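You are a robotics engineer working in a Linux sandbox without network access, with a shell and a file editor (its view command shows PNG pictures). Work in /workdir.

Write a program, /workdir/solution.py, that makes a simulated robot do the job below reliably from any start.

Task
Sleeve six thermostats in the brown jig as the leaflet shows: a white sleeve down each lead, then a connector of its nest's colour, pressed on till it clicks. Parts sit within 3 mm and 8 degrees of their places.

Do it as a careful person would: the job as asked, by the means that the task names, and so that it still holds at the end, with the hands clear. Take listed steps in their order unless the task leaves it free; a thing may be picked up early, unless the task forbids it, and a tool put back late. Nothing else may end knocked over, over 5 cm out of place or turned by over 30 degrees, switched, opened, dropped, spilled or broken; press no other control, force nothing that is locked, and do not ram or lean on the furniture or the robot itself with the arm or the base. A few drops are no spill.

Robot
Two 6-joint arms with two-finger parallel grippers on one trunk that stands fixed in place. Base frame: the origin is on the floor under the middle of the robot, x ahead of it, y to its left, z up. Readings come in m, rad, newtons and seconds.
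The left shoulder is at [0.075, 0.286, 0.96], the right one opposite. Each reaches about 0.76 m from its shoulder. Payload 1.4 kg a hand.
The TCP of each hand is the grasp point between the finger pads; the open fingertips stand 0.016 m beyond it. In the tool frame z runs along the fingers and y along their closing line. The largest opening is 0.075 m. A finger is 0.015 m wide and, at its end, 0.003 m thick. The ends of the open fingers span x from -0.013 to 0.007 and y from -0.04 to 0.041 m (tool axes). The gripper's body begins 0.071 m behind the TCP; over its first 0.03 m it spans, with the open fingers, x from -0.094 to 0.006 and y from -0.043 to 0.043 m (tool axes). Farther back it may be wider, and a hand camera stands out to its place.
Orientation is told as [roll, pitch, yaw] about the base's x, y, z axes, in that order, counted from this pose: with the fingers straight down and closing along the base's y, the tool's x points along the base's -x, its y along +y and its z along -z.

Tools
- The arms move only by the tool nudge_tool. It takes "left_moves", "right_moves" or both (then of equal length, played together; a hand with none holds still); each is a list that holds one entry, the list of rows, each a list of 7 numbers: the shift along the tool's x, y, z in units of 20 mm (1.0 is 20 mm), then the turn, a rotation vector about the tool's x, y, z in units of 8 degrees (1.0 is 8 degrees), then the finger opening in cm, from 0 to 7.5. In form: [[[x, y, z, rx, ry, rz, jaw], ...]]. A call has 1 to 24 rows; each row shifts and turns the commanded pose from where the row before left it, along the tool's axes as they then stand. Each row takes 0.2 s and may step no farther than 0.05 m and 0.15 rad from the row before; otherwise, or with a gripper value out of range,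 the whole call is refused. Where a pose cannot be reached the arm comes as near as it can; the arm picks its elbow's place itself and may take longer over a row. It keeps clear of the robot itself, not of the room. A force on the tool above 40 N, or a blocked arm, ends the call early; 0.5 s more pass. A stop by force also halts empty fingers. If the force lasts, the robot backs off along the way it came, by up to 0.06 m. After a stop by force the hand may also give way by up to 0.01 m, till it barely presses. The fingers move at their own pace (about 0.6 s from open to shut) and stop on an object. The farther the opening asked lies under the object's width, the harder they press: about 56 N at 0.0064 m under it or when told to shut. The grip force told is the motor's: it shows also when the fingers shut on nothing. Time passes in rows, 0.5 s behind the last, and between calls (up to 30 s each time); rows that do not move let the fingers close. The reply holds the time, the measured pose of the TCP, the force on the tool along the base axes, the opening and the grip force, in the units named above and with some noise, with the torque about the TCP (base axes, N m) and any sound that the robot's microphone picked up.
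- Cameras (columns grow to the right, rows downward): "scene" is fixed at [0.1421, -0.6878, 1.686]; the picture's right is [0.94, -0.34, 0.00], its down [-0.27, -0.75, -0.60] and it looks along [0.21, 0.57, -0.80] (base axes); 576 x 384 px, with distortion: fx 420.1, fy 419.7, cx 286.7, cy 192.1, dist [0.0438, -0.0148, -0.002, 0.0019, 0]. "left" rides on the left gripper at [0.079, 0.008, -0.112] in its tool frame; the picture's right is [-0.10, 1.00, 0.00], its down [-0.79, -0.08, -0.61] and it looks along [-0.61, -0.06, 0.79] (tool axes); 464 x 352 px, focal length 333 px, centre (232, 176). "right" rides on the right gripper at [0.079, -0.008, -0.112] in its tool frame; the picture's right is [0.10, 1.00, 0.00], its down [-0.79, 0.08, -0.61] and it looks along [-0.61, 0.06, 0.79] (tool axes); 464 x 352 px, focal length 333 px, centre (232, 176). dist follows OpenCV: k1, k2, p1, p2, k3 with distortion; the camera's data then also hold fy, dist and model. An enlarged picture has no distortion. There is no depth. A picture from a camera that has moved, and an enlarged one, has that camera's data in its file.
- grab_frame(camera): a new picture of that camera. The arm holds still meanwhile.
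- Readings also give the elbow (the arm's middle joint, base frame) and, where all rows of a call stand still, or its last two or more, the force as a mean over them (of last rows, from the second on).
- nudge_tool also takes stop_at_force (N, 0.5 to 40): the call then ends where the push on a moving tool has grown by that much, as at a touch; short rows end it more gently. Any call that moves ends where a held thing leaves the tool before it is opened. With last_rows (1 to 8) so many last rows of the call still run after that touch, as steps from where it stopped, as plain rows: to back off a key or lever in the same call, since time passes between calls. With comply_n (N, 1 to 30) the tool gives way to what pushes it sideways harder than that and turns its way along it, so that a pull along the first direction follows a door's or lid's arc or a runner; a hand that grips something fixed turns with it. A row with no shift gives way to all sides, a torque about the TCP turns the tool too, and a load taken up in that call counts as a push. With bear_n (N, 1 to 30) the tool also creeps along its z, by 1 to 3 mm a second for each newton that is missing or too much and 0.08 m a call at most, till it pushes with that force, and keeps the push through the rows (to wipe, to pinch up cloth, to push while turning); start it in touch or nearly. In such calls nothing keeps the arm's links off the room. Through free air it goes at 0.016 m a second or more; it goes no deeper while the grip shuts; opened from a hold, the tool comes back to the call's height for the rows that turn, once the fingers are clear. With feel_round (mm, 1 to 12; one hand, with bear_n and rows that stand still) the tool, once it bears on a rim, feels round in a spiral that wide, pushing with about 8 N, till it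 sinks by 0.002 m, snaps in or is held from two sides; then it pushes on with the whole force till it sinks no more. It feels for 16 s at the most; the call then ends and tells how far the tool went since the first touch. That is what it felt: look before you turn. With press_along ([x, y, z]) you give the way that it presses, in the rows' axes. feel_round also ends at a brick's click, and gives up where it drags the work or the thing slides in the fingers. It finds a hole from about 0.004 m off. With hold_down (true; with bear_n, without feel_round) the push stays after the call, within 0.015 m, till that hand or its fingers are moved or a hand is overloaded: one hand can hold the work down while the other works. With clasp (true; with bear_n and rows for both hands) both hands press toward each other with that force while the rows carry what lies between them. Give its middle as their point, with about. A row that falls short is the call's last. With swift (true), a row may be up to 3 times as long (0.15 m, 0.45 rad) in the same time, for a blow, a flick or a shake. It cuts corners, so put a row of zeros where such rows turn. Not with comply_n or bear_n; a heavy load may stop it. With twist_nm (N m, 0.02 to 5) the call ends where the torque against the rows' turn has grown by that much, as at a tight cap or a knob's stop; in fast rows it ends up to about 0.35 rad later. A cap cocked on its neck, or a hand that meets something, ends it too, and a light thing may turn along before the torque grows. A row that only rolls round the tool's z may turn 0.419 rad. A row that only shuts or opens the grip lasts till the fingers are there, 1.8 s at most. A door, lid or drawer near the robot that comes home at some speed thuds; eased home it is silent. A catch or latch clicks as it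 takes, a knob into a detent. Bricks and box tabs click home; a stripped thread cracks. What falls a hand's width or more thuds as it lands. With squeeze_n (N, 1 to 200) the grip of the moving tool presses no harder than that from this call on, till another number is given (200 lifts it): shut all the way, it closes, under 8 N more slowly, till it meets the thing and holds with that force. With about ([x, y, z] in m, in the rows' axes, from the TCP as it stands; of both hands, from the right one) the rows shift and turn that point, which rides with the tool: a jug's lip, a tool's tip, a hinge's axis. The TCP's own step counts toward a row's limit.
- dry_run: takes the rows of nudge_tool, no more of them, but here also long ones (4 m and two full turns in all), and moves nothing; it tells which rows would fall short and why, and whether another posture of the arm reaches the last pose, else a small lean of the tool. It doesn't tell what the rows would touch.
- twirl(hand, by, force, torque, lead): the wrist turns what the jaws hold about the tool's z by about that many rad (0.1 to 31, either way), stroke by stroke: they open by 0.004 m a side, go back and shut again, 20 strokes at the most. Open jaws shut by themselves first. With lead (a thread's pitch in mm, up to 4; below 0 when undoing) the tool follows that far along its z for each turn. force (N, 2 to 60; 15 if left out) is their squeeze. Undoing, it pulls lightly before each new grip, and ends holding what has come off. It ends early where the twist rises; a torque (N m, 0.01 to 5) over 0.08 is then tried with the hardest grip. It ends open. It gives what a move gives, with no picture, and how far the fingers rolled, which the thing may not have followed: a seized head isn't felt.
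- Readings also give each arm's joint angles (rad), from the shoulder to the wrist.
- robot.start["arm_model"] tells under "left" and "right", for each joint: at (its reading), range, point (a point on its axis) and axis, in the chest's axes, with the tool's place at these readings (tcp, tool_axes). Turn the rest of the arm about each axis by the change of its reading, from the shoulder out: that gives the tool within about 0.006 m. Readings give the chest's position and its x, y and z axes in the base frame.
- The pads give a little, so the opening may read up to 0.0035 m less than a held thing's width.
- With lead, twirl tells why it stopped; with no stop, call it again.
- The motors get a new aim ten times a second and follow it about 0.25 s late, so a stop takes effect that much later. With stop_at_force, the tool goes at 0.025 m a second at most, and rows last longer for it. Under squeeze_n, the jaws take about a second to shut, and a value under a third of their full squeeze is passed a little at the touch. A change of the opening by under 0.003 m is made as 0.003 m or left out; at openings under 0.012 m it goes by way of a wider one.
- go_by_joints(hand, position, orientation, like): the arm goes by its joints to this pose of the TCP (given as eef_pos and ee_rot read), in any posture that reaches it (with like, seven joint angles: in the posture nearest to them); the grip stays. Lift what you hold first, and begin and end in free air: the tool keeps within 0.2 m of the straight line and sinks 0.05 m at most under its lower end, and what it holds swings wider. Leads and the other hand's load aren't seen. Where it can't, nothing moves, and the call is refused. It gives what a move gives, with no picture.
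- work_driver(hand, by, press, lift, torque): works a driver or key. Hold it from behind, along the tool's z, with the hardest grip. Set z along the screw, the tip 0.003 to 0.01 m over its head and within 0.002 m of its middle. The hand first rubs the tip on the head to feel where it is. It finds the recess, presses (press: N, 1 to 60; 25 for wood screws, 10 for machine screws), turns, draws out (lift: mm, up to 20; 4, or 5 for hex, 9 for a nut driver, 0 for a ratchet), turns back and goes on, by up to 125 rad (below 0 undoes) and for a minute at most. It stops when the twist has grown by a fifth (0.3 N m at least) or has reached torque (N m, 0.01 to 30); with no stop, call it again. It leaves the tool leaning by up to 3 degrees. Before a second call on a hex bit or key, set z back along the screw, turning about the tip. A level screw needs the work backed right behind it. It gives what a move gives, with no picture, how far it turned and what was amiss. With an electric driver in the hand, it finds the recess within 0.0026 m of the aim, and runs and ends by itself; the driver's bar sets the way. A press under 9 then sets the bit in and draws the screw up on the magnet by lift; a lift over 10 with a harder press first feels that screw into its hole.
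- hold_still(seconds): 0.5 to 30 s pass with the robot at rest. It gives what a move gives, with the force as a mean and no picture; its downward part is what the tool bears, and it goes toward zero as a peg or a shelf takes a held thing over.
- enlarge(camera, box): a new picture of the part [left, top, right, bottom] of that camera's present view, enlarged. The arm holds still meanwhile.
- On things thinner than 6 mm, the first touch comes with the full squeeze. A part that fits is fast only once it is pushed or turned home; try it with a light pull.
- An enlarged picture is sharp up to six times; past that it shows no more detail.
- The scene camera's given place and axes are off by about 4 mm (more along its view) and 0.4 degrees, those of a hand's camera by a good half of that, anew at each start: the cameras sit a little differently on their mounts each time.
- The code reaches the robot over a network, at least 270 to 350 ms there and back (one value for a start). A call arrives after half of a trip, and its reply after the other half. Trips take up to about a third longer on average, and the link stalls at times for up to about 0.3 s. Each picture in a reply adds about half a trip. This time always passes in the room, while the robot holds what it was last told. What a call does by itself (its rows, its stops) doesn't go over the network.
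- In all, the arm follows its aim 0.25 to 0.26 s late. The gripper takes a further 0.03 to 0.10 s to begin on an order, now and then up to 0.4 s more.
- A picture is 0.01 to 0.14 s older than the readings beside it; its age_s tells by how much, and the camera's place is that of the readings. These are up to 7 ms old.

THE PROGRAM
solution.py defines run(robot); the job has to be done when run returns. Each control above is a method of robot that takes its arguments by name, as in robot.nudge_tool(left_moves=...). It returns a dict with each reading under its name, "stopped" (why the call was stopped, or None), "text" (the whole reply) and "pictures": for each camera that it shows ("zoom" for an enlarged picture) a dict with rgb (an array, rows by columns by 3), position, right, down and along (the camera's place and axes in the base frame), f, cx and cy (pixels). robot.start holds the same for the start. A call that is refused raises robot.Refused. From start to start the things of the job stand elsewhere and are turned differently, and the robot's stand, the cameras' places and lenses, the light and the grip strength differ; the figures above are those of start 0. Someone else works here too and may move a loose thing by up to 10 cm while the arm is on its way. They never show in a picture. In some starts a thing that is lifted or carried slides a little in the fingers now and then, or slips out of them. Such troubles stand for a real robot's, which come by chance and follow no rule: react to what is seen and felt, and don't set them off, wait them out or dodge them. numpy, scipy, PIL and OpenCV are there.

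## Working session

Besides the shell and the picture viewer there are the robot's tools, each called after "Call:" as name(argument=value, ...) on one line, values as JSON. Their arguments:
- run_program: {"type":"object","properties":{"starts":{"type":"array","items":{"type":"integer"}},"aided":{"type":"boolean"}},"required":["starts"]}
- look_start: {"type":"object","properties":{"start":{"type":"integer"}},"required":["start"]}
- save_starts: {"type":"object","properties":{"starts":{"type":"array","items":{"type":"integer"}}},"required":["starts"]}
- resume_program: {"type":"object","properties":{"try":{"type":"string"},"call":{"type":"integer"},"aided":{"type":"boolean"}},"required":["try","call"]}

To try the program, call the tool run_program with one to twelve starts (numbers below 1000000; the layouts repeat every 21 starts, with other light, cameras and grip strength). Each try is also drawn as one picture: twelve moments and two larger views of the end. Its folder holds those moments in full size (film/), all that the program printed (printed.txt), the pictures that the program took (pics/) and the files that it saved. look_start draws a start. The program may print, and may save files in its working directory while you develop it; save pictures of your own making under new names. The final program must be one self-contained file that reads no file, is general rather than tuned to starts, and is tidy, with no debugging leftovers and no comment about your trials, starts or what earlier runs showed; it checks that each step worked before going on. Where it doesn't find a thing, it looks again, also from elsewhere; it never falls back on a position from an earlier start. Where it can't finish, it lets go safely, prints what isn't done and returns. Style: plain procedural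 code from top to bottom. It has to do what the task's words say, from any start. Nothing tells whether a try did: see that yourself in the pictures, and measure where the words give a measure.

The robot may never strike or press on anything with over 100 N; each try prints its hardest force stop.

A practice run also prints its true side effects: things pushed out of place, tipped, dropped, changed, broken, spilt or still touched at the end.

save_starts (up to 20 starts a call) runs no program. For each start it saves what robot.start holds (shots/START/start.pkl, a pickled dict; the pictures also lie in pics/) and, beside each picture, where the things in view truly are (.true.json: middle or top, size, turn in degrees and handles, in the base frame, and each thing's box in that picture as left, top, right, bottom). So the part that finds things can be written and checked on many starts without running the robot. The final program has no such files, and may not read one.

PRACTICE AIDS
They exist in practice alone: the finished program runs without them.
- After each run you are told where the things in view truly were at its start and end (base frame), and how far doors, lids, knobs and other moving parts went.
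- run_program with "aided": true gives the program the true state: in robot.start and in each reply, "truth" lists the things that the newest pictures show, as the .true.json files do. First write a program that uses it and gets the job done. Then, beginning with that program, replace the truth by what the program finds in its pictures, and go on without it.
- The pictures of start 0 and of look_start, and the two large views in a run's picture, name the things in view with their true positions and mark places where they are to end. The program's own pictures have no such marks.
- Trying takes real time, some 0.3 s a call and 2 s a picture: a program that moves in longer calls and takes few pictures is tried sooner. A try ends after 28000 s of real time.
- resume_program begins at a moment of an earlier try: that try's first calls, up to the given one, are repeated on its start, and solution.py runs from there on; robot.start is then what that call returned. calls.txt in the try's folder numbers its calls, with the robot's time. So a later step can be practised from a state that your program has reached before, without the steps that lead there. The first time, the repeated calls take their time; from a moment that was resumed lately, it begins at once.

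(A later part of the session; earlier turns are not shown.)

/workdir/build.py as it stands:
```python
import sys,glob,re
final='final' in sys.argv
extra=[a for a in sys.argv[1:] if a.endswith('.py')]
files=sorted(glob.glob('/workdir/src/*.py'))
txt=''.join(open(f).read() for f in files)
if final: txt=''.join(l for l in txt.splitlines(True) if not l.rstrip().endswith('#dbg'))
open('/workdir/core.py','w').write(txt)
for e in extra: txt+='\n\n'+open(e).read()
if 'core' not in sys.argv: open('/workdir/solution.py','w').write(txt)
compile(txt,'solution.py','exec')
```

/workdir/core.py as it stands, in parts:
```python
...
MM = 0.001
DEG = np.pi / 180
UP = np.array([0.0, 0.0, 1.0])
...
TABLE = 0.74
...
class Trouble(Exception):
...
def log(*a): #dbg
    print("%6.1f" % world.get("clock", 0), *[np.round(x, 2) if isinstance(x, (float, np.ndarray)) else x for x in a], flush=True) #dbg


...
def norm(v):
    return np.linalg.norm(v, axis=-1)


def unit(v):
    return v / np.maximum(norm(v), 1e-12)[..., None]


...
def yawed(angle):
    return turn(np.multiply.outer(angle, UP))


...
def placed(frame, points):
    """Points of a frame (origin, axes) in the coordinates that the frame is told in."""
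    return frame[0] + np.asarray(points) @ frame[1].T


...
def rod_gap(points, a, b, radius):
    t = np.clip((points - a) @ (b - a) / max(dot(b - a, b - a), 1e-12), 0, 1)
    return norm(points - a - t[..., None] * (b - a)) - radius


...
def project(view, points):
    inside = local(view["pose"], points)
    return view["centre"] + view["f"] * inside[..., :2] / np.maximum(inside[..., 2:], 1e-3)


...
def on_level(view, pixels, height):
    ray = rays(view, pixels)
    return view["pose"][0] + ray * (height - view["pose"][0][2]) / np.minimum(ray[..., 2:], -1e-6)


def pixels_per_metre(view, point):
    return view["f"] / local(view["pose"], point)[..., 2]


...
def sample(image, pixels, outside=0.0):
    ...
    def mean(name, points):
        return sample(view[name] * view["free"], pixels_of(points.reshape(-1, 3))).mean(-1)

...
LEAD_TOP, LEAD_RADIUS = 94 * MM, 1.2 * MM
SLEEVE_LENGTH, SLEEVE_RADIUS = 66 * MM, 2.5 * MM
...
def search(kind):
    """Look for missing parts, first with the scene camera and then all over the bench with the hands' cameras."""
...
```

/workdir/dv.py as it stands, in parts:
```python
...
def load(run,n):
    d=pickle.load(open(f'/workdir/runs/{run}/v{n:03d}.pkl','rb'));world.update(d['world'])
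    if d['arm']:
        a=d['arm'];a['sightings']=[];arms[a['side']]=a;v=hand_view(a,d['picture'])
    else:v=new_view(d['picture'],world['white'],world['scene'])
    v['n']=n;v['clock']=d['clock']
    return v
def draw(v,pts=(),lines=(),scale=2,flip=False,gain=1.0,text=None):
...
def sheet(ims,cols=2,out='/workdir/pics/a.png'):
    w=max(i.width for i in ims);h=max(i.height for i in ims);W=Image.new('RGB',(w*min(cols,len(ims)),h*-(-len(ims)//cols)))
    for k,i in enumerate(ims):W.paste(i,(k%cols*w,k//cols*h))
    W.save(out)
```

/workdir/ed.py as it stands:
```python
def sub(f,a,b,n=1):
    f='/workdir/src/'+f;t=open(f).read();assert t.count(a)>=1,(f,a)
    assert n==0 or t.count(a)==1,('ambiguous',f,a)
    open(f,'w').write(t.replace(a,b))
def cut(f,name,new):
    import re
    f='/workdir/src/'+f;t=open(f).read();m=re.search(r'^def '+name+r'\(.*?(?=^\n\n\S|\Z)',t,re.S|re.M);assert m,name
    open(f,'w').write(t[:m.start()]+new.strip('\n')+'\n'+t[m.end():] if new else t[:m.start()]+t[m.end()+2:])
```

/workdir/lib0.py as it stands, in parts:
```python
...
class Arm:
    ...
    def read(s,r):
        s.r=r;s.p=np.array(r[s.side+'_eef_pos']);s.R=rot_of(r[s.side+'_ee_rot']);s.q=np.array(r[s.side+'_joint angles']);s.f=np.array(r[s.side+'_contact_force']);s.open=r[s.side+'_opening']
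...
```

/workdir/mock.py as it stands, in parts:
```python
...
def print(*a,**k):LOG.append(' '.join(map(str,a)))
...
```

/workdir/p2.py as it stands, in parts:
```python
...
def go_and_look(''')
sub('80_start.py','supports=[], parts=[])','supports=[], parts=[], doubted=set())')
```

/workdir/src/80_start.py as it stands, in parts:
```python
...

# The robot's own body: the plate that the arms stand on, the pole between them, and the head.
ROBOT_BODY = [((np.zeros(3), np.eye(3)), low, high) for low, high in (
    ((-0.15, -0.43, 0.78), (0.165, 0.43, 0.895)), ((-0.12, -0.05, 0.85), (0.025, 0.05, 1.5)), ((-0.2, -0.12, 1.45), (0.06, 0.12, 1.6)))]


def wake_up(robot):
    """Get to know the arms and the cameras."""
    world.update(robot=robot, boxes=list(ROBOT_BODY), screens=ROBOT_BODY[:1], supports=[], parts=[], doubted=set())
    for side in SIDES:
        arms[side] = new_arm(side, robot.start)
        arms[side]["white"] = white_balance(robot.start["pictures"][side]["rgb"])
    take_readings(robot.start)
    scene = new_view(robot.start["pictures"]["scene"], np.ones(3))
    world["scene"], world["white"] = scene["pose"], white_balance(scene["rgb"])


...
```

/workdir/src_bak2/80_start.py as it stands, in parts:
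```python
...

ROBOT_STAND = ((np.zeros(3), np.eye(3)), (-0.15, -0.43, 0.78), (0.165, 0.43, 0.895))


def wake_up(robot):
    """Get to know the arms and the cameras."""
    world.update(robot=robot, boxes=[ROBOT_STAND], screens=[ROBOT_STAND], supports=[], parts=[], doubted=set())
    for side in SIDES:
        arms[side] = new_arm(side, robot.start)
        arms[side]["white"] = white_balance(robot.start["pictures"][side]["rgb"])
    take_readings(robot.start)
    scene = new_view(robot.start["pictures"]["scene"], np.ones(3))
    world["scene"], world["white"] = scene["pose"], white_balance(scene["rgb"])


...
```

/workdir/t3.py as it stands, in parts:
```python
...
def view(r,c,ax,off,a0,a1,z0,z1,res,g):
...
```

Call:
run_program(starts=[0,7,10,5], aided=true)

```text
start 0: the program ran to its end; ended at 504 s after 243 calls; force stops 0; side effects: none; picture: runs/034_start0/film.png
truly, at the start (base frame, m): stiff-lead thermostat middle [0.552, -0.102, 0.787], turned 48.0 degrees; short sleeve middle [0.537, -0.213, 0.777], turned -90.0 degrees; stiff-lead thermostat middle [0.636, 0.177, 0.787], turned -151.0 degrees; short sleeve middle [0.537, -0.255, 0.777], turned -90.0 degrees; stiff-lead thermostat middle [0.387, -0.083, 0.787], turned -96.0 degrees; short sleeve middle [0.537, -0.297, 0.777], turned -90.0 degrees; stiff-lead thermostat middle [0.323, 0.098, 0.787], turned -108.0 degrees; short sleeve middle [0.581, -0.213, 0.777], turned -90.0 degrees; stiff-lead thermostat middle [0.283, 0.157, 0.787], turned 101.0 degrees; short sleeve middle [0.581, -0.255, 0.777], turned -90.0 degrees; stiff-lead thermostat middle [0.387, 0.212, 0.787], turned 1.0 degrees; short sleeve middle [0.581, -0.297, 0.777], turned -90.0 degrees; red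 connector middle [0.637, -0.335, 0.745], turned 13.0 degrees; blue connector middle [0.629, -0.055, 0.745], turned 39.0 degrees; yellow connector middle [0.362, 0.027, 0.745], turned 59.0 degrees; blue connector middle [0.556, -0.348, 0.745], turned -8.0 degrees
truly, at the end (base frame, m): stiff-lead thermostat middle [0.49, -0.162, 0.763], turned -13.0 degrees; short sleeve middle [0.275, 0.122, 0.742], turned 133.0 degrees; stiff-lead thermostat middle [0.38, 0.053, 0.748], turned 100.0 degrees; short sleeve middle [0.419, -0.043, 0.742], turned -13.0 degrees; stiff-lead thermostat middle [0.387, -0.083, 0.787], turned -96.0 degrees; short sleeve middle [0.267, 0.081, 0.742], turned -9.0 degrees; stiff-lead thermostat middle [0.318, -0.257, 0.749], turned 89.0 degrees; short sleeve middle [0.432, -0.008, 0.751], turned 103.0 degrees; stiff-lead thermostat middle [0.283, 0.157, 0.787], turned 101.0 degrees; short sleeve middle [0.581, -0.255, 0.777], turned -90.0 degrees; stiff-lead thermostat middle [0.432, 0.015, 0.787], turned 97.0 degrees; short sleeve middle [0.581, -0.297, 0.777], turned -90.0 degrees; red connector middle [0.637, -0.335, 0.745], turned 13.0 degrees; blue connector middle [0.629, -0.055, 0.745], turned 39.0 degrees; yellow connector middle [0.362, 0.027, 0.745], turned 59.0 degrees; blue connector middle [0.556, -0.348, 0.745], turned -8.0 degrees
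cpu 32 nests [0, 0, 0, 0, 0, 0] good 0 troubles 0 lost 0 amiss 0 clock 501 aside 0

start 7: the program ran to its end; ended at 424 s after 221 calls; force stops 0; side effects: none; picture: runs/034_start7/film.png
truly, at the start (base frame, m): stiff-lead thermostat middle [0.29, -0.164, 0.787], turned 11.0 degrees; short sleeve middle [0.264, -0.495, 0.777], turned -135.0 degrees; stiff-lead thermostat middle [0.537, -0.147, 0.787], turned 94.0 degrees; short sleeve middle [0.235, -0.525, 0.777], turned -135.0 degrees; stiff-lead thermostat middle [0.456, -0.055, 0.787], turned 6.0 degrees; short sleeve middle [0.205, -0.554, 0.777], turned -135.0 degrees; stiff-lead thermostat middle [0.583, -0.271, 0.787], turned 112.0 degrees; short sleeve middle [0.296, -0.526, 0.777], turned -135.0 degrees; stiff-lead thermostat middle [0.64, -0.006, 0.787], turned 114.0 degrees; short sleeve middle [0.266, -0.556, 0.777], turned -135.0 degrees; stiff-lead thermostat middle [0.516, 0.013, 0.787], turned 106.0 degrees; short sleeve middle [0.236, -0.585, 0.777], turned -135.0 degrees; red connector middle [0.434, -0.234, 0.759], turned -176.0 degrees; blue connector middle [0.19, -0.577, 0.745], turned -44.0 degrees; yellow connector middle [0.389, -0.37, 0.745], turned -105.0 degrees; blue connector middle [0.219, -0.298, 0.745], turned 141.0 degrees
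truly, at the end (base frame, m): stiff-lead thermostat middle [0.307, -0.167, 0.749], turned 47.0 degrees; short sleeve middle [0.361, -0.386, 0.742], turned 160.0 degrees; stiff-lead thermostat middle [0.232, -0.392, 0.787], turned 66.0 degrees; short sleeve middle [0.254, -0.514, 0.793], turned -151.0 degrees; stiff-lead thermostat middle [0.456, -0.213, 0.801], turned -21.0 degrees; short sleeve middle [0.442, -0.163, 0.742], turned -80.0 degrees; stiff-lead thermostat middle [0.501, -0.325, 0.755], turned 162.0 degrees; short sleeve middle [0.317, -0.563, 0.754], turned -171.0 degrees; stiff-lead thermostat middle [0.64, -0.006, 0.787], turned 114.0 degrees; short sleeve middle [0.266, -0.556, 0.777], turned -135.0 degrees; stiff-lead thermostat middle [0.516, 0.013, 0.787], turned 106.0 degrees; short sleeve middle [0.236, -0.585, 0.777], turned -135.0 degrees; red connector middle [0.399, -0.196, 0.744], turned -63.0 degrees; yellow connector middle [0.388, -0.369, 0.744], turned 164.0 degrees; blue connector middle [0.219, -0.298, 0.745], turned 141.0 degrees; red connector middle [0.462, -0.418, 0.745], turned 27.0 degrees
cpu 31 nests [0, 0, 0, 0, 0, 0] good 0 troubles 0 lost 0 amiss 0 clock 422 aside 0

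start 10: the program ran to its end; ended at 469 s after 235 calls; force stops 0; side effects: none; picture: runs/034_start10/film.png
truly, at the start (base frame, m): stiff-lead thermostat middle [0.6, 0.101, 0.787], turned 14.0 degrees; stiff-lead thermostat middle [0.375, 0.089, 0.787], turned 25.0 degrees; stiff-lead thermostat middle [0.638, 0.157, 0.787], turned 66.0 degrees; stiff-lead thermostat middle [0.498, 0.419, 0.787], turned 83.0 degrees; stiff-lead thermostat middle [0.547, 0.161, 0.787], turned 85.0 degrees; stiff-lead thermostat middle [0.54, 0.349, 0.787], turned 155.0 degrees; red connector middle [0.413, -0.034, 0.745], turned -118.0 degrees; blue connector middle [0.369, 0.15, 0.745], turned 59.0 degrees; yellow connector middle [0.432, -0.076, 0.745], turned -24.0 degrees; blue connector middle [0.395, -0.197, 0.745], turned -126.0 degrees; red connector middle [0.595, -0.06, 0.745], turned -151.0 degrees; yellow connector middle [0.519, -0.048, 0.745], turned 73.0 degrees; ceramic spacer middle [0.455, 0.516, 0.767], turned -90.0 degrees; red stop ring middle [0.503, 0.516, 0.766], turned -90.0 degrees; ceramic spacer middle [0.455, 0.56, 0.767], turned -90.0 degrees; adjusting spindle middle [0.551, 0.516, 0.768], turned -90.0 degrees
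truly, at the end (base frame, m): stiff-lead thermostat middle [0.374, 0.123, 0.787], turned -93.0 degrees; short sleeve middle [0.442, -0.055, 0.753], turned 66.0 degrees; stiff-lead thermostat middle [0.275, 0.056, 0.749], turned 60.0 degrees; short sleeve middle [0.55, -0.202, 0.763], turned -126.0 degrees; stiff-lead thermostat middle [0.365, -0.02, 0.749], turned -73.0 degrees; short sleeve middle [0.411, -0.175, 0.742], turned -31.0 degrees; stiff-lead thermostat middle [0.498, 0.419, 0.787], turned 83.0 degrees; short sleeve middle [0.44, 0.026, 0.752], turned -60.0 degrees; stiff-lead thermostat middle [0.44, 0.075, 0.76], turned -85.0 degrees; stiff-lead thermostat middle [0.54, 0.349, 0.787], turned 155.0 degrees; red connector middle [0.414, -0.034, 0.744], turned -28.0 degrees; blue connector middle [0.331, 0.165, 0.744], turned 71.0 degrees; yellow connector middle [0.432, -0.076, 0.745], turned -24.0 degrees; blue connector middle [0.386, -0.197, 0.744], turned 160.0 degrees; red connector middle [0.595, -0.06, 0.745], turned -151.0 degrees; yellow connector middle [0.519, -0.048, 0.745], turned 73.0 degrees
cpu 34 nests [0, 0, 0, 0, 0, 0] good 0 troubles 0 lost 0 amiss 0 clock 466 aside 0

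start 5: the program ran to its end; ended at 421 s after 208 calls; force stops 0; side effects: none; picture: runs/034_start5/film.png
truly, at the start (base frame, m): stiff-lead thermostat middle [0.478, 0.196, 0.787], turned 160.0 degrees; short sleeve middle [0.537, -0.313, 0.777], turned -90.0 degrees; stiff-lead thermostat middle [0.632, 0.037, 0.787], turned 178.0 degrees; short sleeve middle [0.537, -0.355, 0.777], turned -90.0 degrees; stiff-lead thermostat middle [0.585, 0.182, 0.787], turned 124.0 degrees; short sleeve middle [0.537, -0.397, 0.777], turned -90.0 degrees; stiff-lead thermostat middle [0.432, -0.044, 0.787], turned -168.0 degrees; short sleeve middle [0.581, -0.313, 0.777], turned -90.0 degrees; stiff-lead thermostat middle [0.692, 0.234, 0.787], turned -1.0 degrees; short sleeve middle [0.581, -0.355, 0.777], turned -90.0 degrees; stiff-lead thermostat middle [0.402, 0.019, 0.787], turned -120.0 degrees; short sleeve middle [0.581, -0.397, 0.777], turned -90.0 degrees; red connector middle [0.486, -0.074, 0.753], turned -153.0 degrees; blue connector middle [0.369, -0.328, 0.745], turned 162.0 degrees; yellow connector middle [0.508, -0.117, 0.759], turned 48.0 degrees; blue connector middle [0.503, -0.274, 0.745], turned 178.0 degrees
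truly, at the end (base frame, m): stiff-lead thermostat middle [0.413, -0.087, 0.749], turned -166.0 degrees; stiff-lead thermostat middle [0.384, 0.129, 0.749], turned -115.0 degrees; short sleeve middle [0.406, -0.167, 0.742], turned -47.0 degrees; stiff-lead thermostat middle [0.585, 0.182, 0.787], turned 124.0 degrees; short sleeve middle [0.5, -0.007, 0.787], turned -77.0 degrees; stiff-lead thermostat middle [0.385, -0.247, 0.749], turned 13.0 degrees; short sleeve middle [0.409, -0.093, 0.742], turned 24.0 degrees; stiff-lead thermostat middle [0.692, 0.234, 0.787], turned -1.0 degrees; short sleeve middle [0.581, -0.355, 0.777], turned -90.0 degrees; stiff-lead thermostat middle [0.402, 0.019, 0.787], turned -120.0 degrees; short sleeve middle [0.581, -0.397, 0.777], turned -90.0 degrees; red connector middle [0.486, -0.074, 0.753], turned -153.0 degrees; yellow connector middle [0.524, -0.107, 0.744], turned -35.0 degrees; sleeving leaflet middle [0.802, -0.107, 0.873], turned -97.0 degrees
cpu 29 nests [0, 0, 0, 0, 0, 0] good 0 troubles 0 lost 0 amiss 0 clock 418 aside 0
```

```bash
cd /workdir && python3 - <<'E'
exec(open('/workdir/ed.py').read())
sub('80_start.py','''ROBOT_STAND = ((np.zeros(3), np.eye(3)), (-0.15, -0.43, 0.78), (0.165, 0.43, 0.895))
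''','''# The robot's own body: the plate that the arms stand on, the pole between them, and the head.
ROBOT_BODY = [((np.zeros(3), np.eye(3)), low, high) for low, high in (
    ((-0.15, -0.43, 0.78), (0.165, 0.43, 0.895)), ((-0.12, -0.05, 0.85), (0.025, 0.05, 1.5)), ((-0.2, -0.12, 1.45), (0.06, 0.12, 1.6)))]
''')
sub('80_start.py','boxes=[ROBOT_STAND], screens=[ROBOT_STAND]','boxes=list(ROBOT_BODY), screens=ROBOT_BODY[:1]')
E
python3 build.py core; grep -a -A2 LYING runs/034_start0/log.txt | head -4 | cut -c1-400
python3 - <<'E'
import re
exec(open('/workdir/dv.py').read())
ims=[]
for run in ('034_start0','034_start7','034_start10','034_start5'):
    L=[l for l in open(f'runs/{run}/log.txt') if '  views' in l]
    for l in L[::2]:
        v=load(run,int(l.split()[-1]));ims.append(draw(v,scale=0.46,flip=True,gain=float(np.clip(110/np.percentile(v['grey'],70),1,2)),text='%s %d'%(run[9:],v['n'])))
sheet(ims,6)
E
```

```text
 357.4 LYING {'name': 'stiff-lead thermostat', 'centre': [0.49, -0.162, 0.763], 'size': [0.03, 0.018, 0.094], 'yaw': -13.0, 'tilt': 90, 'foot_top_z': [0.754, 0.772]}
 369.4   views 61 62
 374.8   views 63 64
 374.8 LYING {'name': 'short sleeve', 'centre': [0.275, 0.122, 0.742], 'size': [0.005, 0.004, 0.066], 'yaw': 133.0, 'tilt': 90, 'foot_top_z': [0.74, 0.745]}
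```

View /workdir/pics/a.png

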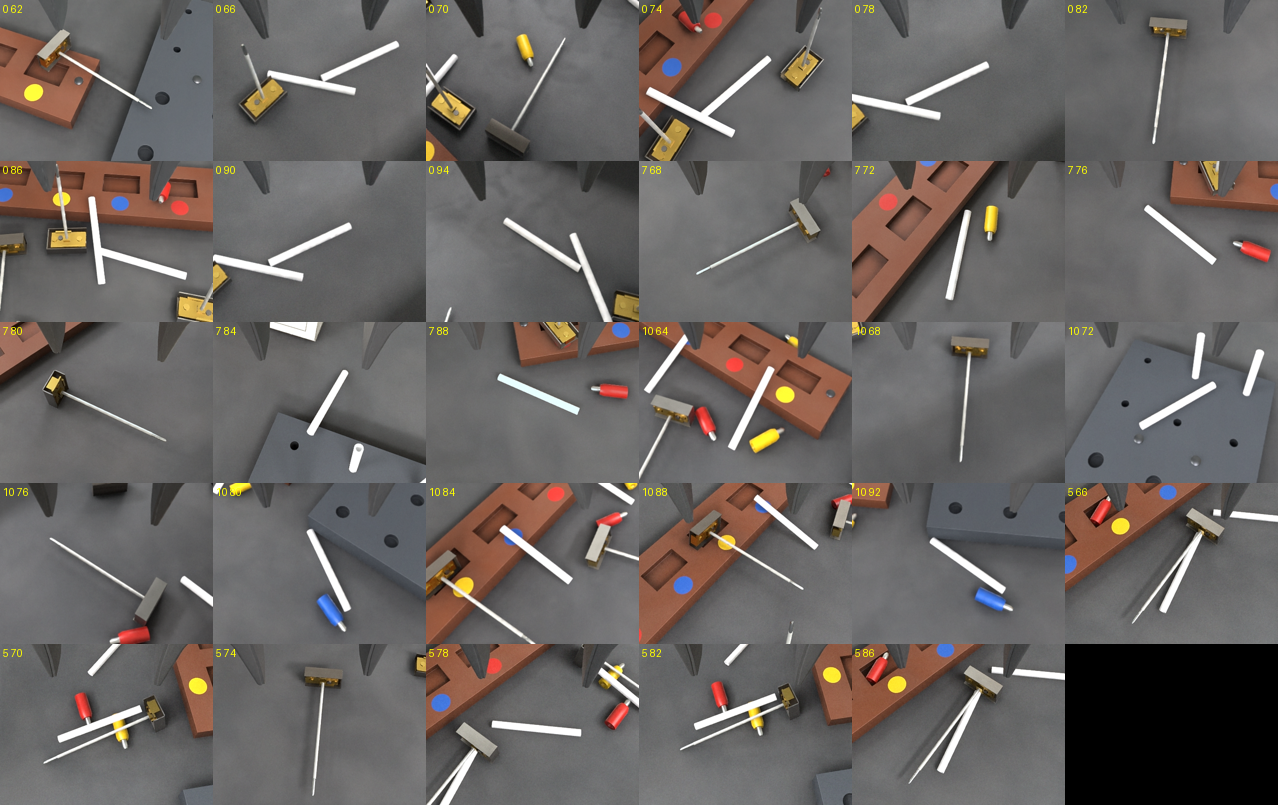

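```bash
cd /workdir && cat > src/63_strays.py <<'E'


# ---------------------------------------------------------------- sleeves and thermostats that have fallen

# The pale stretch of a part's axis, and how thick it is.
PALE = dict(sleeve=(0, SLEEVE_LENGTH, 2 * SLEEVE_RADIUS), thermostat=(9 * MM, LEAD_TOP, 2 * LEAD_RADIUS))


def pale_ends(part):
    return placed(part["frame"], np.outer(PALE[part["kind"]][:2], UP))


def trace_rod(pale, middle, along, mm):
    """The ends and the width of the pale streak that runs through a pixel; mm is a millimetre in pixels."""
    stations, offsets = np.arange(-100, 100, 0.5) * mm, np.arange(-6, 6.1, 0.2) * mm
    for _ in range(3):
        across = np.array([-along[1], along[0]])
        strip = sample(pale, middle + stations[:, None, None] * along + offsets[:, None] * across)
        core = strip[:, abs(offsets) < 0.9 * mm].max(1)
        runs = ndimage.label(ndimage.binary_closing(core > 0.45 * np.median(core[abs(stations) < 6 * mm]), np.ones(7)))[0]
        run = (runs == runs[len(runs) // 2]) & (runs > 0)
        if run.sum() < 10:
            return None
        profile = np.median(strip[run], 0)
        hump = ndimage.label(profile > 0.5 * profile[abs(offsets) < 2 * mm].max())[0]
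        band = hump == hump[np.argmax(profile * (abs(offsets) < 2 * mm))]
        weights = strip[run] * ndimage.binary_dilation(band, iterations=4) + 1e-6
        slope, offset = np.polyfit(stations[run], weights @ offsets / weights.sum(1), 1)
        ends = middle + np.outer(stations[run][[0, -1]], along + slope * across) + offset * across
        middle, along = ends.mean(0), unit(ends[1] - ends[0])
    return ends, band.sum() * 0.2 * mm


def streaks_in(view, known):
    """The ends of the pale streaks in a picture that are not those of known parts, and the kinds that they are as thick as."""
    mm = MM * pixels_per_metre(view, on_level(view, view["centre"] + (0, np.sign(view["rgb"].shape[0] / 2 - view["centre"][1])), TABLE))
    mm = MM * view["f"] / norm(on_level(view, np.array(view["rgb"].shape[1::-1]) / 2, TABLE) - view["pose"][0])
    white = cv2.GaussianBlur(view["rgb"].min(2), (0, 0), 0.6)
    ground = cv2.morphologyEx(white, cv2.MORPH_OPEN, cv2.getStructuringElement(cv2.MORPH_ELLIPSE, (2 * int(5 * mm) + 3,) * 2))
    pale = (white - ground) * view["free"]
    pixels = np.argwhere(pale > 25 + 0.3 * ground)[::max(int(mm * mm / 2), 1), ::-1].astype(float)
    angles, found = yawed(np.arange(0, 180, 2) * DEG)[:, :2, :2], []
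    for _ in range(40):
        if len(pixels) < 15:
            break
        cells = np.floor(pixels @ angles / (np.array([30, 2.5]) * mm)).astype(int)
        codes, counts = np.unique((np.arange(len(angles))[:, None] * 1000 + cells[..., 0] + 500) * 10000 + cells[..., 1] + 5000, return_counts=True)
        best = codes[counts.argmax()] // 10000000
        seed = np.all(cells[best] == (codes[counts.argmax()] // 10000 % 1000 - 500, codes[counts.argmax()] % 10000 - 5000), 1)
        rod = trace_rod(pale, pixels[seed].mean(0), angles[best][:, 0], mm)
        pixels = pixels[~seed & (rod is None or rod_gap(pixels, *rod[0], rod[1] / 2 + mm) > 0)]
        if rod and norm(rod[0][1] - rod[0][0]) > 20 * mm:
            if not any(rod_gap(rod[0], *project(view, pale_ends(part)), 7 * mm).max() < 0 for part in known if part["kind"] in PALE):
                found.append((rod[0], "sleeve" if rod[1] > 3.8 * mm else "thermostat"))
                found[-1] += (rod[1] / mm,) #dbg
    return found
E
python3 - <<'E'
exec(open('/workdir/ed.py').read())
t=open('/workdir/src/63_strays.py').read();i=t.index('    mm = MM * pixels_per_metre');j=t.index('\n',i);open('/workdir/src/63_strays.py','w').write(t[:i]+t[j+1:])
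E
python3 build.py core; cat > t21.py <<'E'
exec(open('/workdir/dv.py').read())
ims=[]
for run in ('034_start0','034_start7','034_start10','034_start5'):
    L=[l for l in open(f'runs/{run}/log.txt') if '  views' in l]
    for l in L[1::2]:
        v=load(run,int(l.split()[-1]));t0=time.time();S=streaks_in(v,[]);dt=time.time()-t0
        ims.append(draw(v,scale=0.46,lines=[(s[0],'red' if s[1]=='sleeve' else 'blue') for s in S],flip=True,gain=float(np.clip(110/np.percentile(v['grey'],70),1,2)),text='%d '%v['n']+' '.join('%.1f'%s[2] for s in S)))
print(dt)
sheet(ims,6)
E
python3 t21.py
```

```text
0.04282832145690918
```

View /workdir/pics/a.png

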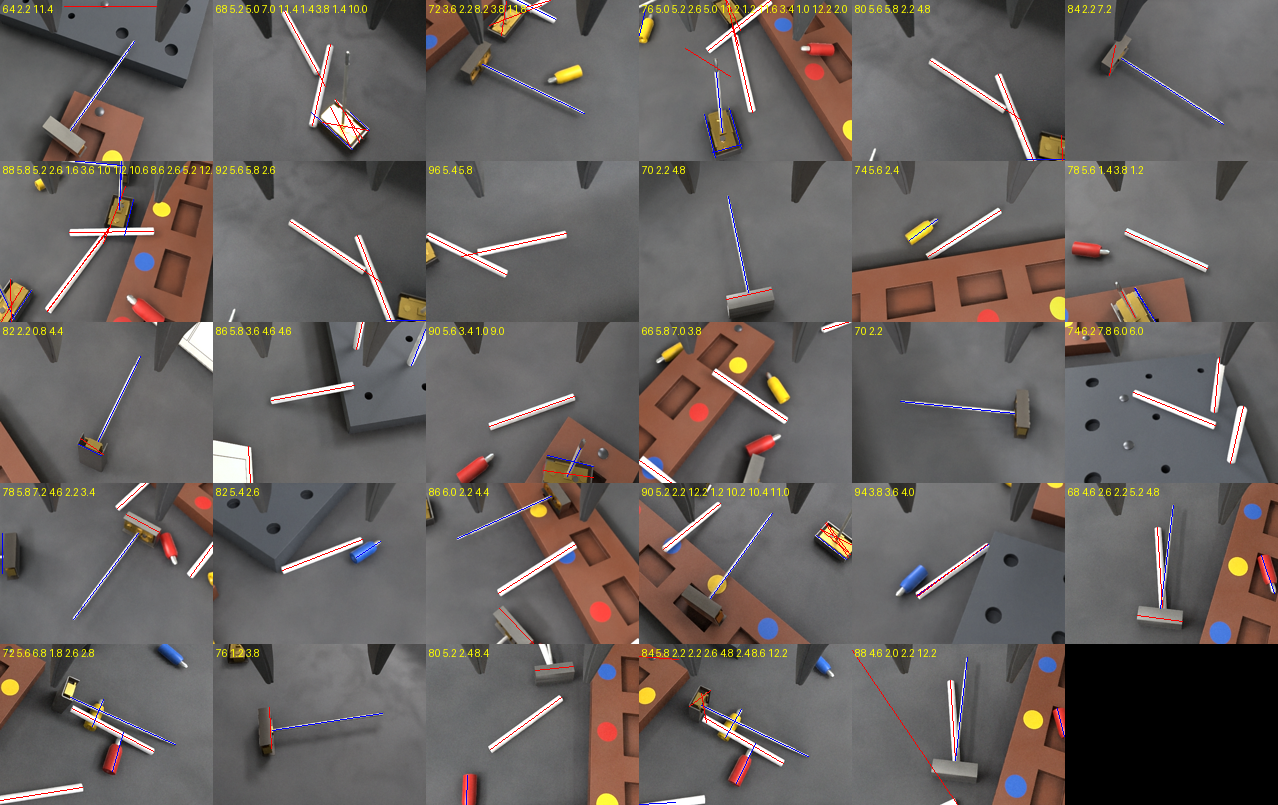

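```bash
cd /workdir && python3 - <<'E'
import glob,re
for d in sorted(glob.glob('runs/030*')):
    L=open(d+'/log.txt').read().splitlines()
    for i,l in enumerate(L):
        if ' TAKE ' in l:
            res=None
            for m in L[i+1:i+60]:
                if 'TROUBLE' in m:res=m.split('TROUBLE')[1][2:50];break
                if ' FIT ' in m or 'ASIDE' in m:break
            g=[float(x) for x in re.search(r'\[(.*)\]',l).group(1).split()]
            if (res and 'sleeve is not' not in res) or (res and '7' not in d[-2:]) or ('connector' in l and (abs(g[1])>1 or abs(float(l.split()[8]))>31)):print(d[14:],re.sub(' +',' ',l)[:100].replace('connector','c'),'->',res or 'ok')
E
```

```text
0  152.1 TAKE c yellow right cost 2.69 pitch 45.0 grip [-12.26 0. 6.31] 20.0 -> ok
0  212.3 TAKE c blue right cost 2.14 pitch 37.5 grip [-12.95 0. 7.59] 20.0 -> ok
0 1963.5 TAKE c blue right cost 0.0 pitch -15.0 grip [-13.01 0. 18.86] 20.0 -> the connector is not between the fingers
0 1981.2 TAKE c blue right cost 2.51 pitch -7.5 grip [-15.27 6.8 17.2 ] 20.0 -> the fingers did not close on the connector
0 2039.6 TAKE c blue right cost 5.49 pitch 22.5 grip [-16.02 7.13 1.03] 14.0 -> the fingers did not close on the connector
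0 2089.3 TAKE c blue left cost 2.64 pitch 7.5 grip [-14.49 3.08 17.2 ] 20.0 -> ok
10  102.6 TAKE c yellow right cost 5.17 pitch 22.5 grip [-13.46 -4.5 10.53] 14.0 -> ok
10 1351.9 TAKE c yellow right cost 2.54 pitch -7.5 grip [15.27 6.8 13.7 ] 20.0 -> ok
10 1447.5 TAKE c red left cost 0.86 pitch -7.5 grip [14.36 3.05 17.2 ] 20.0 -> ok
10 2086.3 TAKE c yellow left cost 1.98 pitch 47.5 grip [ 0. 0. 17.] 29.0 -> the connector is not between the fingers
11  175.6 TAKE c yellow right cost 2.71 pitch 0.0 grip [-14.68 -6.54 15.5 ] 20.0 -> the fingers did not close on the connector
11  570.2 TAKE thermostat yellow right cost 2.2 pitch -5.0 grip [ 0. 0. 45.] 22.4 -> the thermostat could not be fitted
12  292.8 TAKE c red right cost 3.24 pitch 15.0 grip [14.97 3.18 9.36] 20.0 -> ok
14  105.0 TAKE c red right cost 3.0 pitch -0.0 grip [12. 2. 13.] 37.0 -> the connector is not between the fingers
14  140.1 TAKE c red right cost 3.62 pitch -0.0 grip [14.68 6.54 15.5 ] 14.0 -> the fingers came down on top of the connector
14  187.0 TAKE c red right cost 4.28 pitch 15.0 grip [14.97 3.18 18.86] 14.0 -> ok
14  296.1 TAKE c yellow right cost 3.95 pitch 30.0 grip [-15.92 -7.09 9. ] 20.0 -> ok
14  353.8 TAKE c blue right cost 3.62 pitch 7.5 grip [15.39 6.85 13.8 ] 20.0 -> ok
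14 1501.5 TAKE c blue left cost 3.49 pitch -22.5 grip [-15.67 6.98 20.47] 20.0 -> the fingers did not close on the connector
14 2040.3 TAKE c blue left cost 5.81 pitch -22.5 grip [-15.67 6.98 20.47] 20.0 -> the fingers did not close on the connector
3 1715.6 TAKE c yellow left cost 4.33 pitch 22.5 grip [-16.02 7.13 20.47] 20.0 -> ok
3 1784.2 TAKE c yellow right cost 4.24 pitch 7.5 grip [-14.49 3.08 17.2 ] 20.0 -> the connector is not between the fingers
3 1798.4 TAKE c blue right cost 4.65 pitch 22.5 grip [15.16 -3.22 20.47] 20.0 -> ok
3 2009.6 TAKE c yellow right cost 5.62 pitch 7.5 grip [-15.39 6.85 17.2 ] 20.0 -> ok
5 1634.8 TAKE sleeve None right cost 0.56 pitch 25.0 grip [ 0. 0. 38.] 25.0 -> the sleeve is not between the fingers
5 1650.1 TAKE sleeve None right cost 0.56 pitch 25.0 grip [ 0. 0. 38.] 25.0 -> the sleeve is not between the fingers
5 1665.8 TAKE sleeve None right cost 0.72 pitch 25.0 grip [ 0. 0. 38.] 25.0 -> the sleeve is not between the fingers
5 1679.9 TAKE sleeve None right cost 0.72 pitch 25.0 grip [ 0. 0. 38.] 25.0 -> the sleeve is not between the fingers
5 1697.0 TAKE sleeve None right cost 1.29 pitch 55.0 grip [ 0. 0. 38.] 25.0 -> the sleeve is not between the fingers
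5 1712.8 TAKE sleeve None right cost 1.42 pitch 55.0 grip [ 0. 0. 38.] 25.0 -> the sleeve is not between the fingers
5 1875.8 TAKE c yellow right cost 0.97 pitch -7.5 grip [14.36 3.05 17.2 ] 20.0 -> ok
```

```bash
cd /workdir && wc -l src/*.py && cat build.py ed.py && cat src/00_head.py src/10_geom.py src/20_kin.py
```

```text
    38 src/00_head.py
    57 src/10_geom.py
    68 src/20_kin.py
   121 src/25_room.py
   235 src/30_move.py
   178 src/40_see.py
   169 src/50_bench.py
   221 src/60_parts.py
   257 src/62_survey.py
    55 src/63_strays.py
   358 src/65_plan.py
   202 src/70_handle.py
   307 src/75_fit.py
    96 src/80_start.py
   198 src/90_job.py
  2560 total
import sys,glob,re
final='final' in sys.argv
extra=[a for a in sys.argv[1:] if a.endswith('.py')]
files=sorted(glob.glob('/workdir/src/*.py'))
txt=''.join(open(f).read() for f in files)
if final: txt=''.join(l for l in txt.splitlines(True) if not l.rstrip().endswith('#dbg'))
open('/workdir/core.py','w').write(txt)
for e in extra: txt+='\n\n'+open(e).read()
if 'core' not in sys.argv: open('/workdir/solution.py','w').write(txt)
compile(txt,'solution.py','exec')
def sub(f,a,b,n=1):
    f='/workdir/src/'+f;t=open(f).read();assert t.count(a)>=1,(f,a)
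    assert n==0 or t.count(a)==1,('ambiguous',f,a)
    open(f,'w').write(t.replace(a,b))
def cut(f,name,new):
    import re
    f='/workdir/src/'+f;t=open(f).read();m=re.search(r'^def '+name+r'\(.*?(?=^\n\n\S|\Z)',t,re.S|re.M);assert m,name
    open(f,'w').write(t[:m.start()]+new.strip('\n')+'\n'+t[m.end():] if new else t[:m.start()]+t[m.end()+2:])
"""Sleeve six thermostats in the brown jig.

The thermostats go into the nests, then a sleeve down each lead, then a connector of the
nest's colour onto each lead. Lengths are in metres. Places are told in a frame that is
tied to the jig as the scene camera sees it; the arms' readings are corrected to that frame.
"""
import pickle, time, traceback #dbg
import cv2
import numpy as np
from scipy import ndimage
from scipy.spatial.transform import Rotation

MM = 0.001
DEG = np.pi / 180
UP = np.array([0.0, 0.0, 1.0])
TOOL_DOWN = np.diag([-1.0, 1.0, -1.0])
SIDES = ("right", "left")
COLOURS = ("red", "yellow", "blue")
KINDS = ("thermostat", "sleeve", "connector")

TABLE = 0.74
JIG_TOP = TABLE + 14 * MM
NEST_FLOOR = TABLE + 9 * MM
HOLDER_TOP = TABLE + 20 * MM
HOLE_DEPTH = 16 * MM
NEST_Y = (2.5 - np.arange(6)) * 48 * MM
HOLDER_SLEEVES = np.array([(x, y, 0) for x in (22, 66) for y in (42, 0, -42)]) * MM
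HOLDER_HOLES = np.array([(x, y, 0) for x in (-24, -66) for y in (42, 0, -42)]) * MM

# What is known of the room and of the two arms; filled in by run.
world = {}
arms = {}


class Trouble(Exception):
    """A step did not work out and may be tried anew."""
def log(*a): #dbg
    print("%6.1f" % world.get("clock", 0), *[np.round(x, 2) if isinstance(x, (float, np.ndarray)) else x for x in a], flush=True) #dbg


# ---------------------------------------------------------------- geometry

def norm(v):
    return np.linalg.norm(v, axis=-1)


def unit(v):
    return v / np.maximum(norm(v), 1e-12)[..., None]


def dot(a, b):
    return np.sum(a * b, axis=-1)


def flat(v):
    return v * np.array([1.0, 1.0, 0.0])


def turn(vector):
    return Rotation.from_rotvec(vector).as_matrix()


def turn_of(matrix):
    return Rotation.from_matrix(matrix).as_rotvec()


def yawed(angle):
    return turn(np.multiply.outer(angle, UP))


def heading(v):
    return np.arctan2(v[..., 1], v[..., 0])


def wrap(angle):
    return (angle + np.pi) % (2 * np.pi) - np.pi


def tool_axes(yaw, pitch):
    """Tool axes with the fingers leaning by pitch from straight down toward the heading yaw."""
    return yawed(yaw) @ turn(np.multiply.outer(pitch, [0.0, -1.0, 0.0])) @ TOOL_DOWN


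def placed(frame, points):
    """Points of a frame (origin, axes) in the coordinates that the frame is told in."""
    return frame[0] + np.asarray(points) @ frame[1].T


def local(frame, points):
    return (np.asarray(points) - frame[0]) @ frame[1]


def jacobian(function, x, step=1e-5):
    value = function(x)
    return value, np.stack([(function(x + e) - value) / step for e in np.eye(len(x)) * step], -1)


# ---------------------------------------------------------------- kinematics

def new_arm(side, start):
    model = start["arm_model"][side]
    moving = [0, 1, 3, 4, 5, 6]
    chest = np.array(start["chest position"])
    points = np.array(model["point"])[moving] + chest
    axes = unit(np.array(model["axis"])[moving])
    tcp = np.array(model["tcp"]) + chest
    frame = Rotation.from_matrix(np.array(model["tool_axes"]).T).as_matrix()
    wrist = points[4] + axes[4] * dot(points[5] - points[4], axes[4])
    arm = dict(side=side, base=flat(points[0]) + UP * points[1][2], wrist=frame.T @ (wrist - tcp),
               links=(norm(flat(points[1] - points[0])), norm(points[2] - points[1]),
                      norm(points[3] - points[2]), norm(wrist - points[3])),
               jaw=0.075, load=None, errors=np.zeros(len(ERROR_SPREAD)), sightings=[], slack=0.0, parked=0, parking=False,
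               shift=np.zeros(3), white=np.ones(3))
    across = np.cross(UP, unit(flat(wrist - arm["base"])))
    senses = np.sign(dot(axes, np.array([UP, across, across, across, np.cross(wrist - points[3], across), frame[:, 2]])))
    limits = (np.array(model["range"])[moving] - np.array(model["at"])[moving][:, None]) * senses[:, None]
    arm["limits"] = np.sort(limits + posture(arm, tcp, frame)[0][:, None], axis=1)
    camera = start["pictures"][side]
    lens = frame.T @ np.stack([camera["right"], camera["down"], camera["along"]], 1)
    arm["mount"] = (local((tcp, frame), camera["position"]), Rotation.from_matrix(lens).as_matrix())
    return arm


def posture(arm, p, axes):
    """Joint angles for tool poses, how far each is beyond the arm's length, and where the joints lie."""
    reach, upper, fore, link = arm["links"]
    wrist = p + axes @ arm["wrist"]
    out = unit(flat(wrist - arm["base"]))
    across = np.cross(UP, out)
    z = axes[..., 2]
    ahead = unit(z - dot(z, across)[..., None] * across)
    knuckle = wrist - link * ahead
    shoulder = arm["base"] + reach * out
    u, v = dot(knuckle - shoulder, out), (knuckle - shoulder)[..., 2]
    bend = np.arccos(np.clip((u * u + v * v - upper ** 2 - fore ** 2) / (2 * upper * fore), -1, 1))
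    lift = np.arctan2(u, v) - np.arctan2(fore * np.sin(bend), upper + fore * np.cos(bend))
    pitch = np.arctan2(dot(ahead, out), ahead[..., 2]) % (2 * np.pi) - lift - bend
    pivot = np.cross(ahead, across)
    roll = np.arctan2(dot(np.cross(axes[..., 0], pivot), z), -dot(pivot, axes[..., 0]))
    angles = np.stack([heading(out), lift, bend, pitch, np.arcsin(np.clip(dot(z, across), -1, 1)), roll], -1)
    elbow = shoulder + upper * (np.sin(lift)[..., None] * out + np.cos(lift)[..., None] * UP)
    joints = dict(shoulder=shoulder, elbow=elbow, knuckle=knuckle, wrist=wrist, across=across, pivot=pivot)
    return angles, np.hypot(u, v) - upper - fore, joints


def pose_at(arm, angles):
    reach, upper, fore, link = arm["links"]
    swing, lift, bend, pitch, side, roll = angles
    out = np.array([np.cos(swing), np.sin(swing), 0.0])
    across = np.cross(UP, out)
    along = [np.sin(a) * out + np.cos(a) * UP for a in np.cumsum([lift, bend, pitch])]
    z = np.cos(side) * along[2] + np.sin(side) * across
    x = turn(z * roll) @ np.cross(across, along[2])
    axes = np.stack([x, np.cross(z, x), z], 1)
    wrist = arm["base"] + reach * out + upper * along[0] + fore * along[1] + link * along[2]
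    return wrist - axes @ arm["wrist"], axes


def joint_room(arm, p, axes):
    """Angle that is left to the nearest joint stop; below zero out of reach."""
    angles, beyond, _ = posture(arm, p, axes)
    room = np.minimum(angles - arm["limits"][:, 0], arm["limits"][:, 1] - angles).min(-1)
    return np.minimum(room, -beyond * 12)
```

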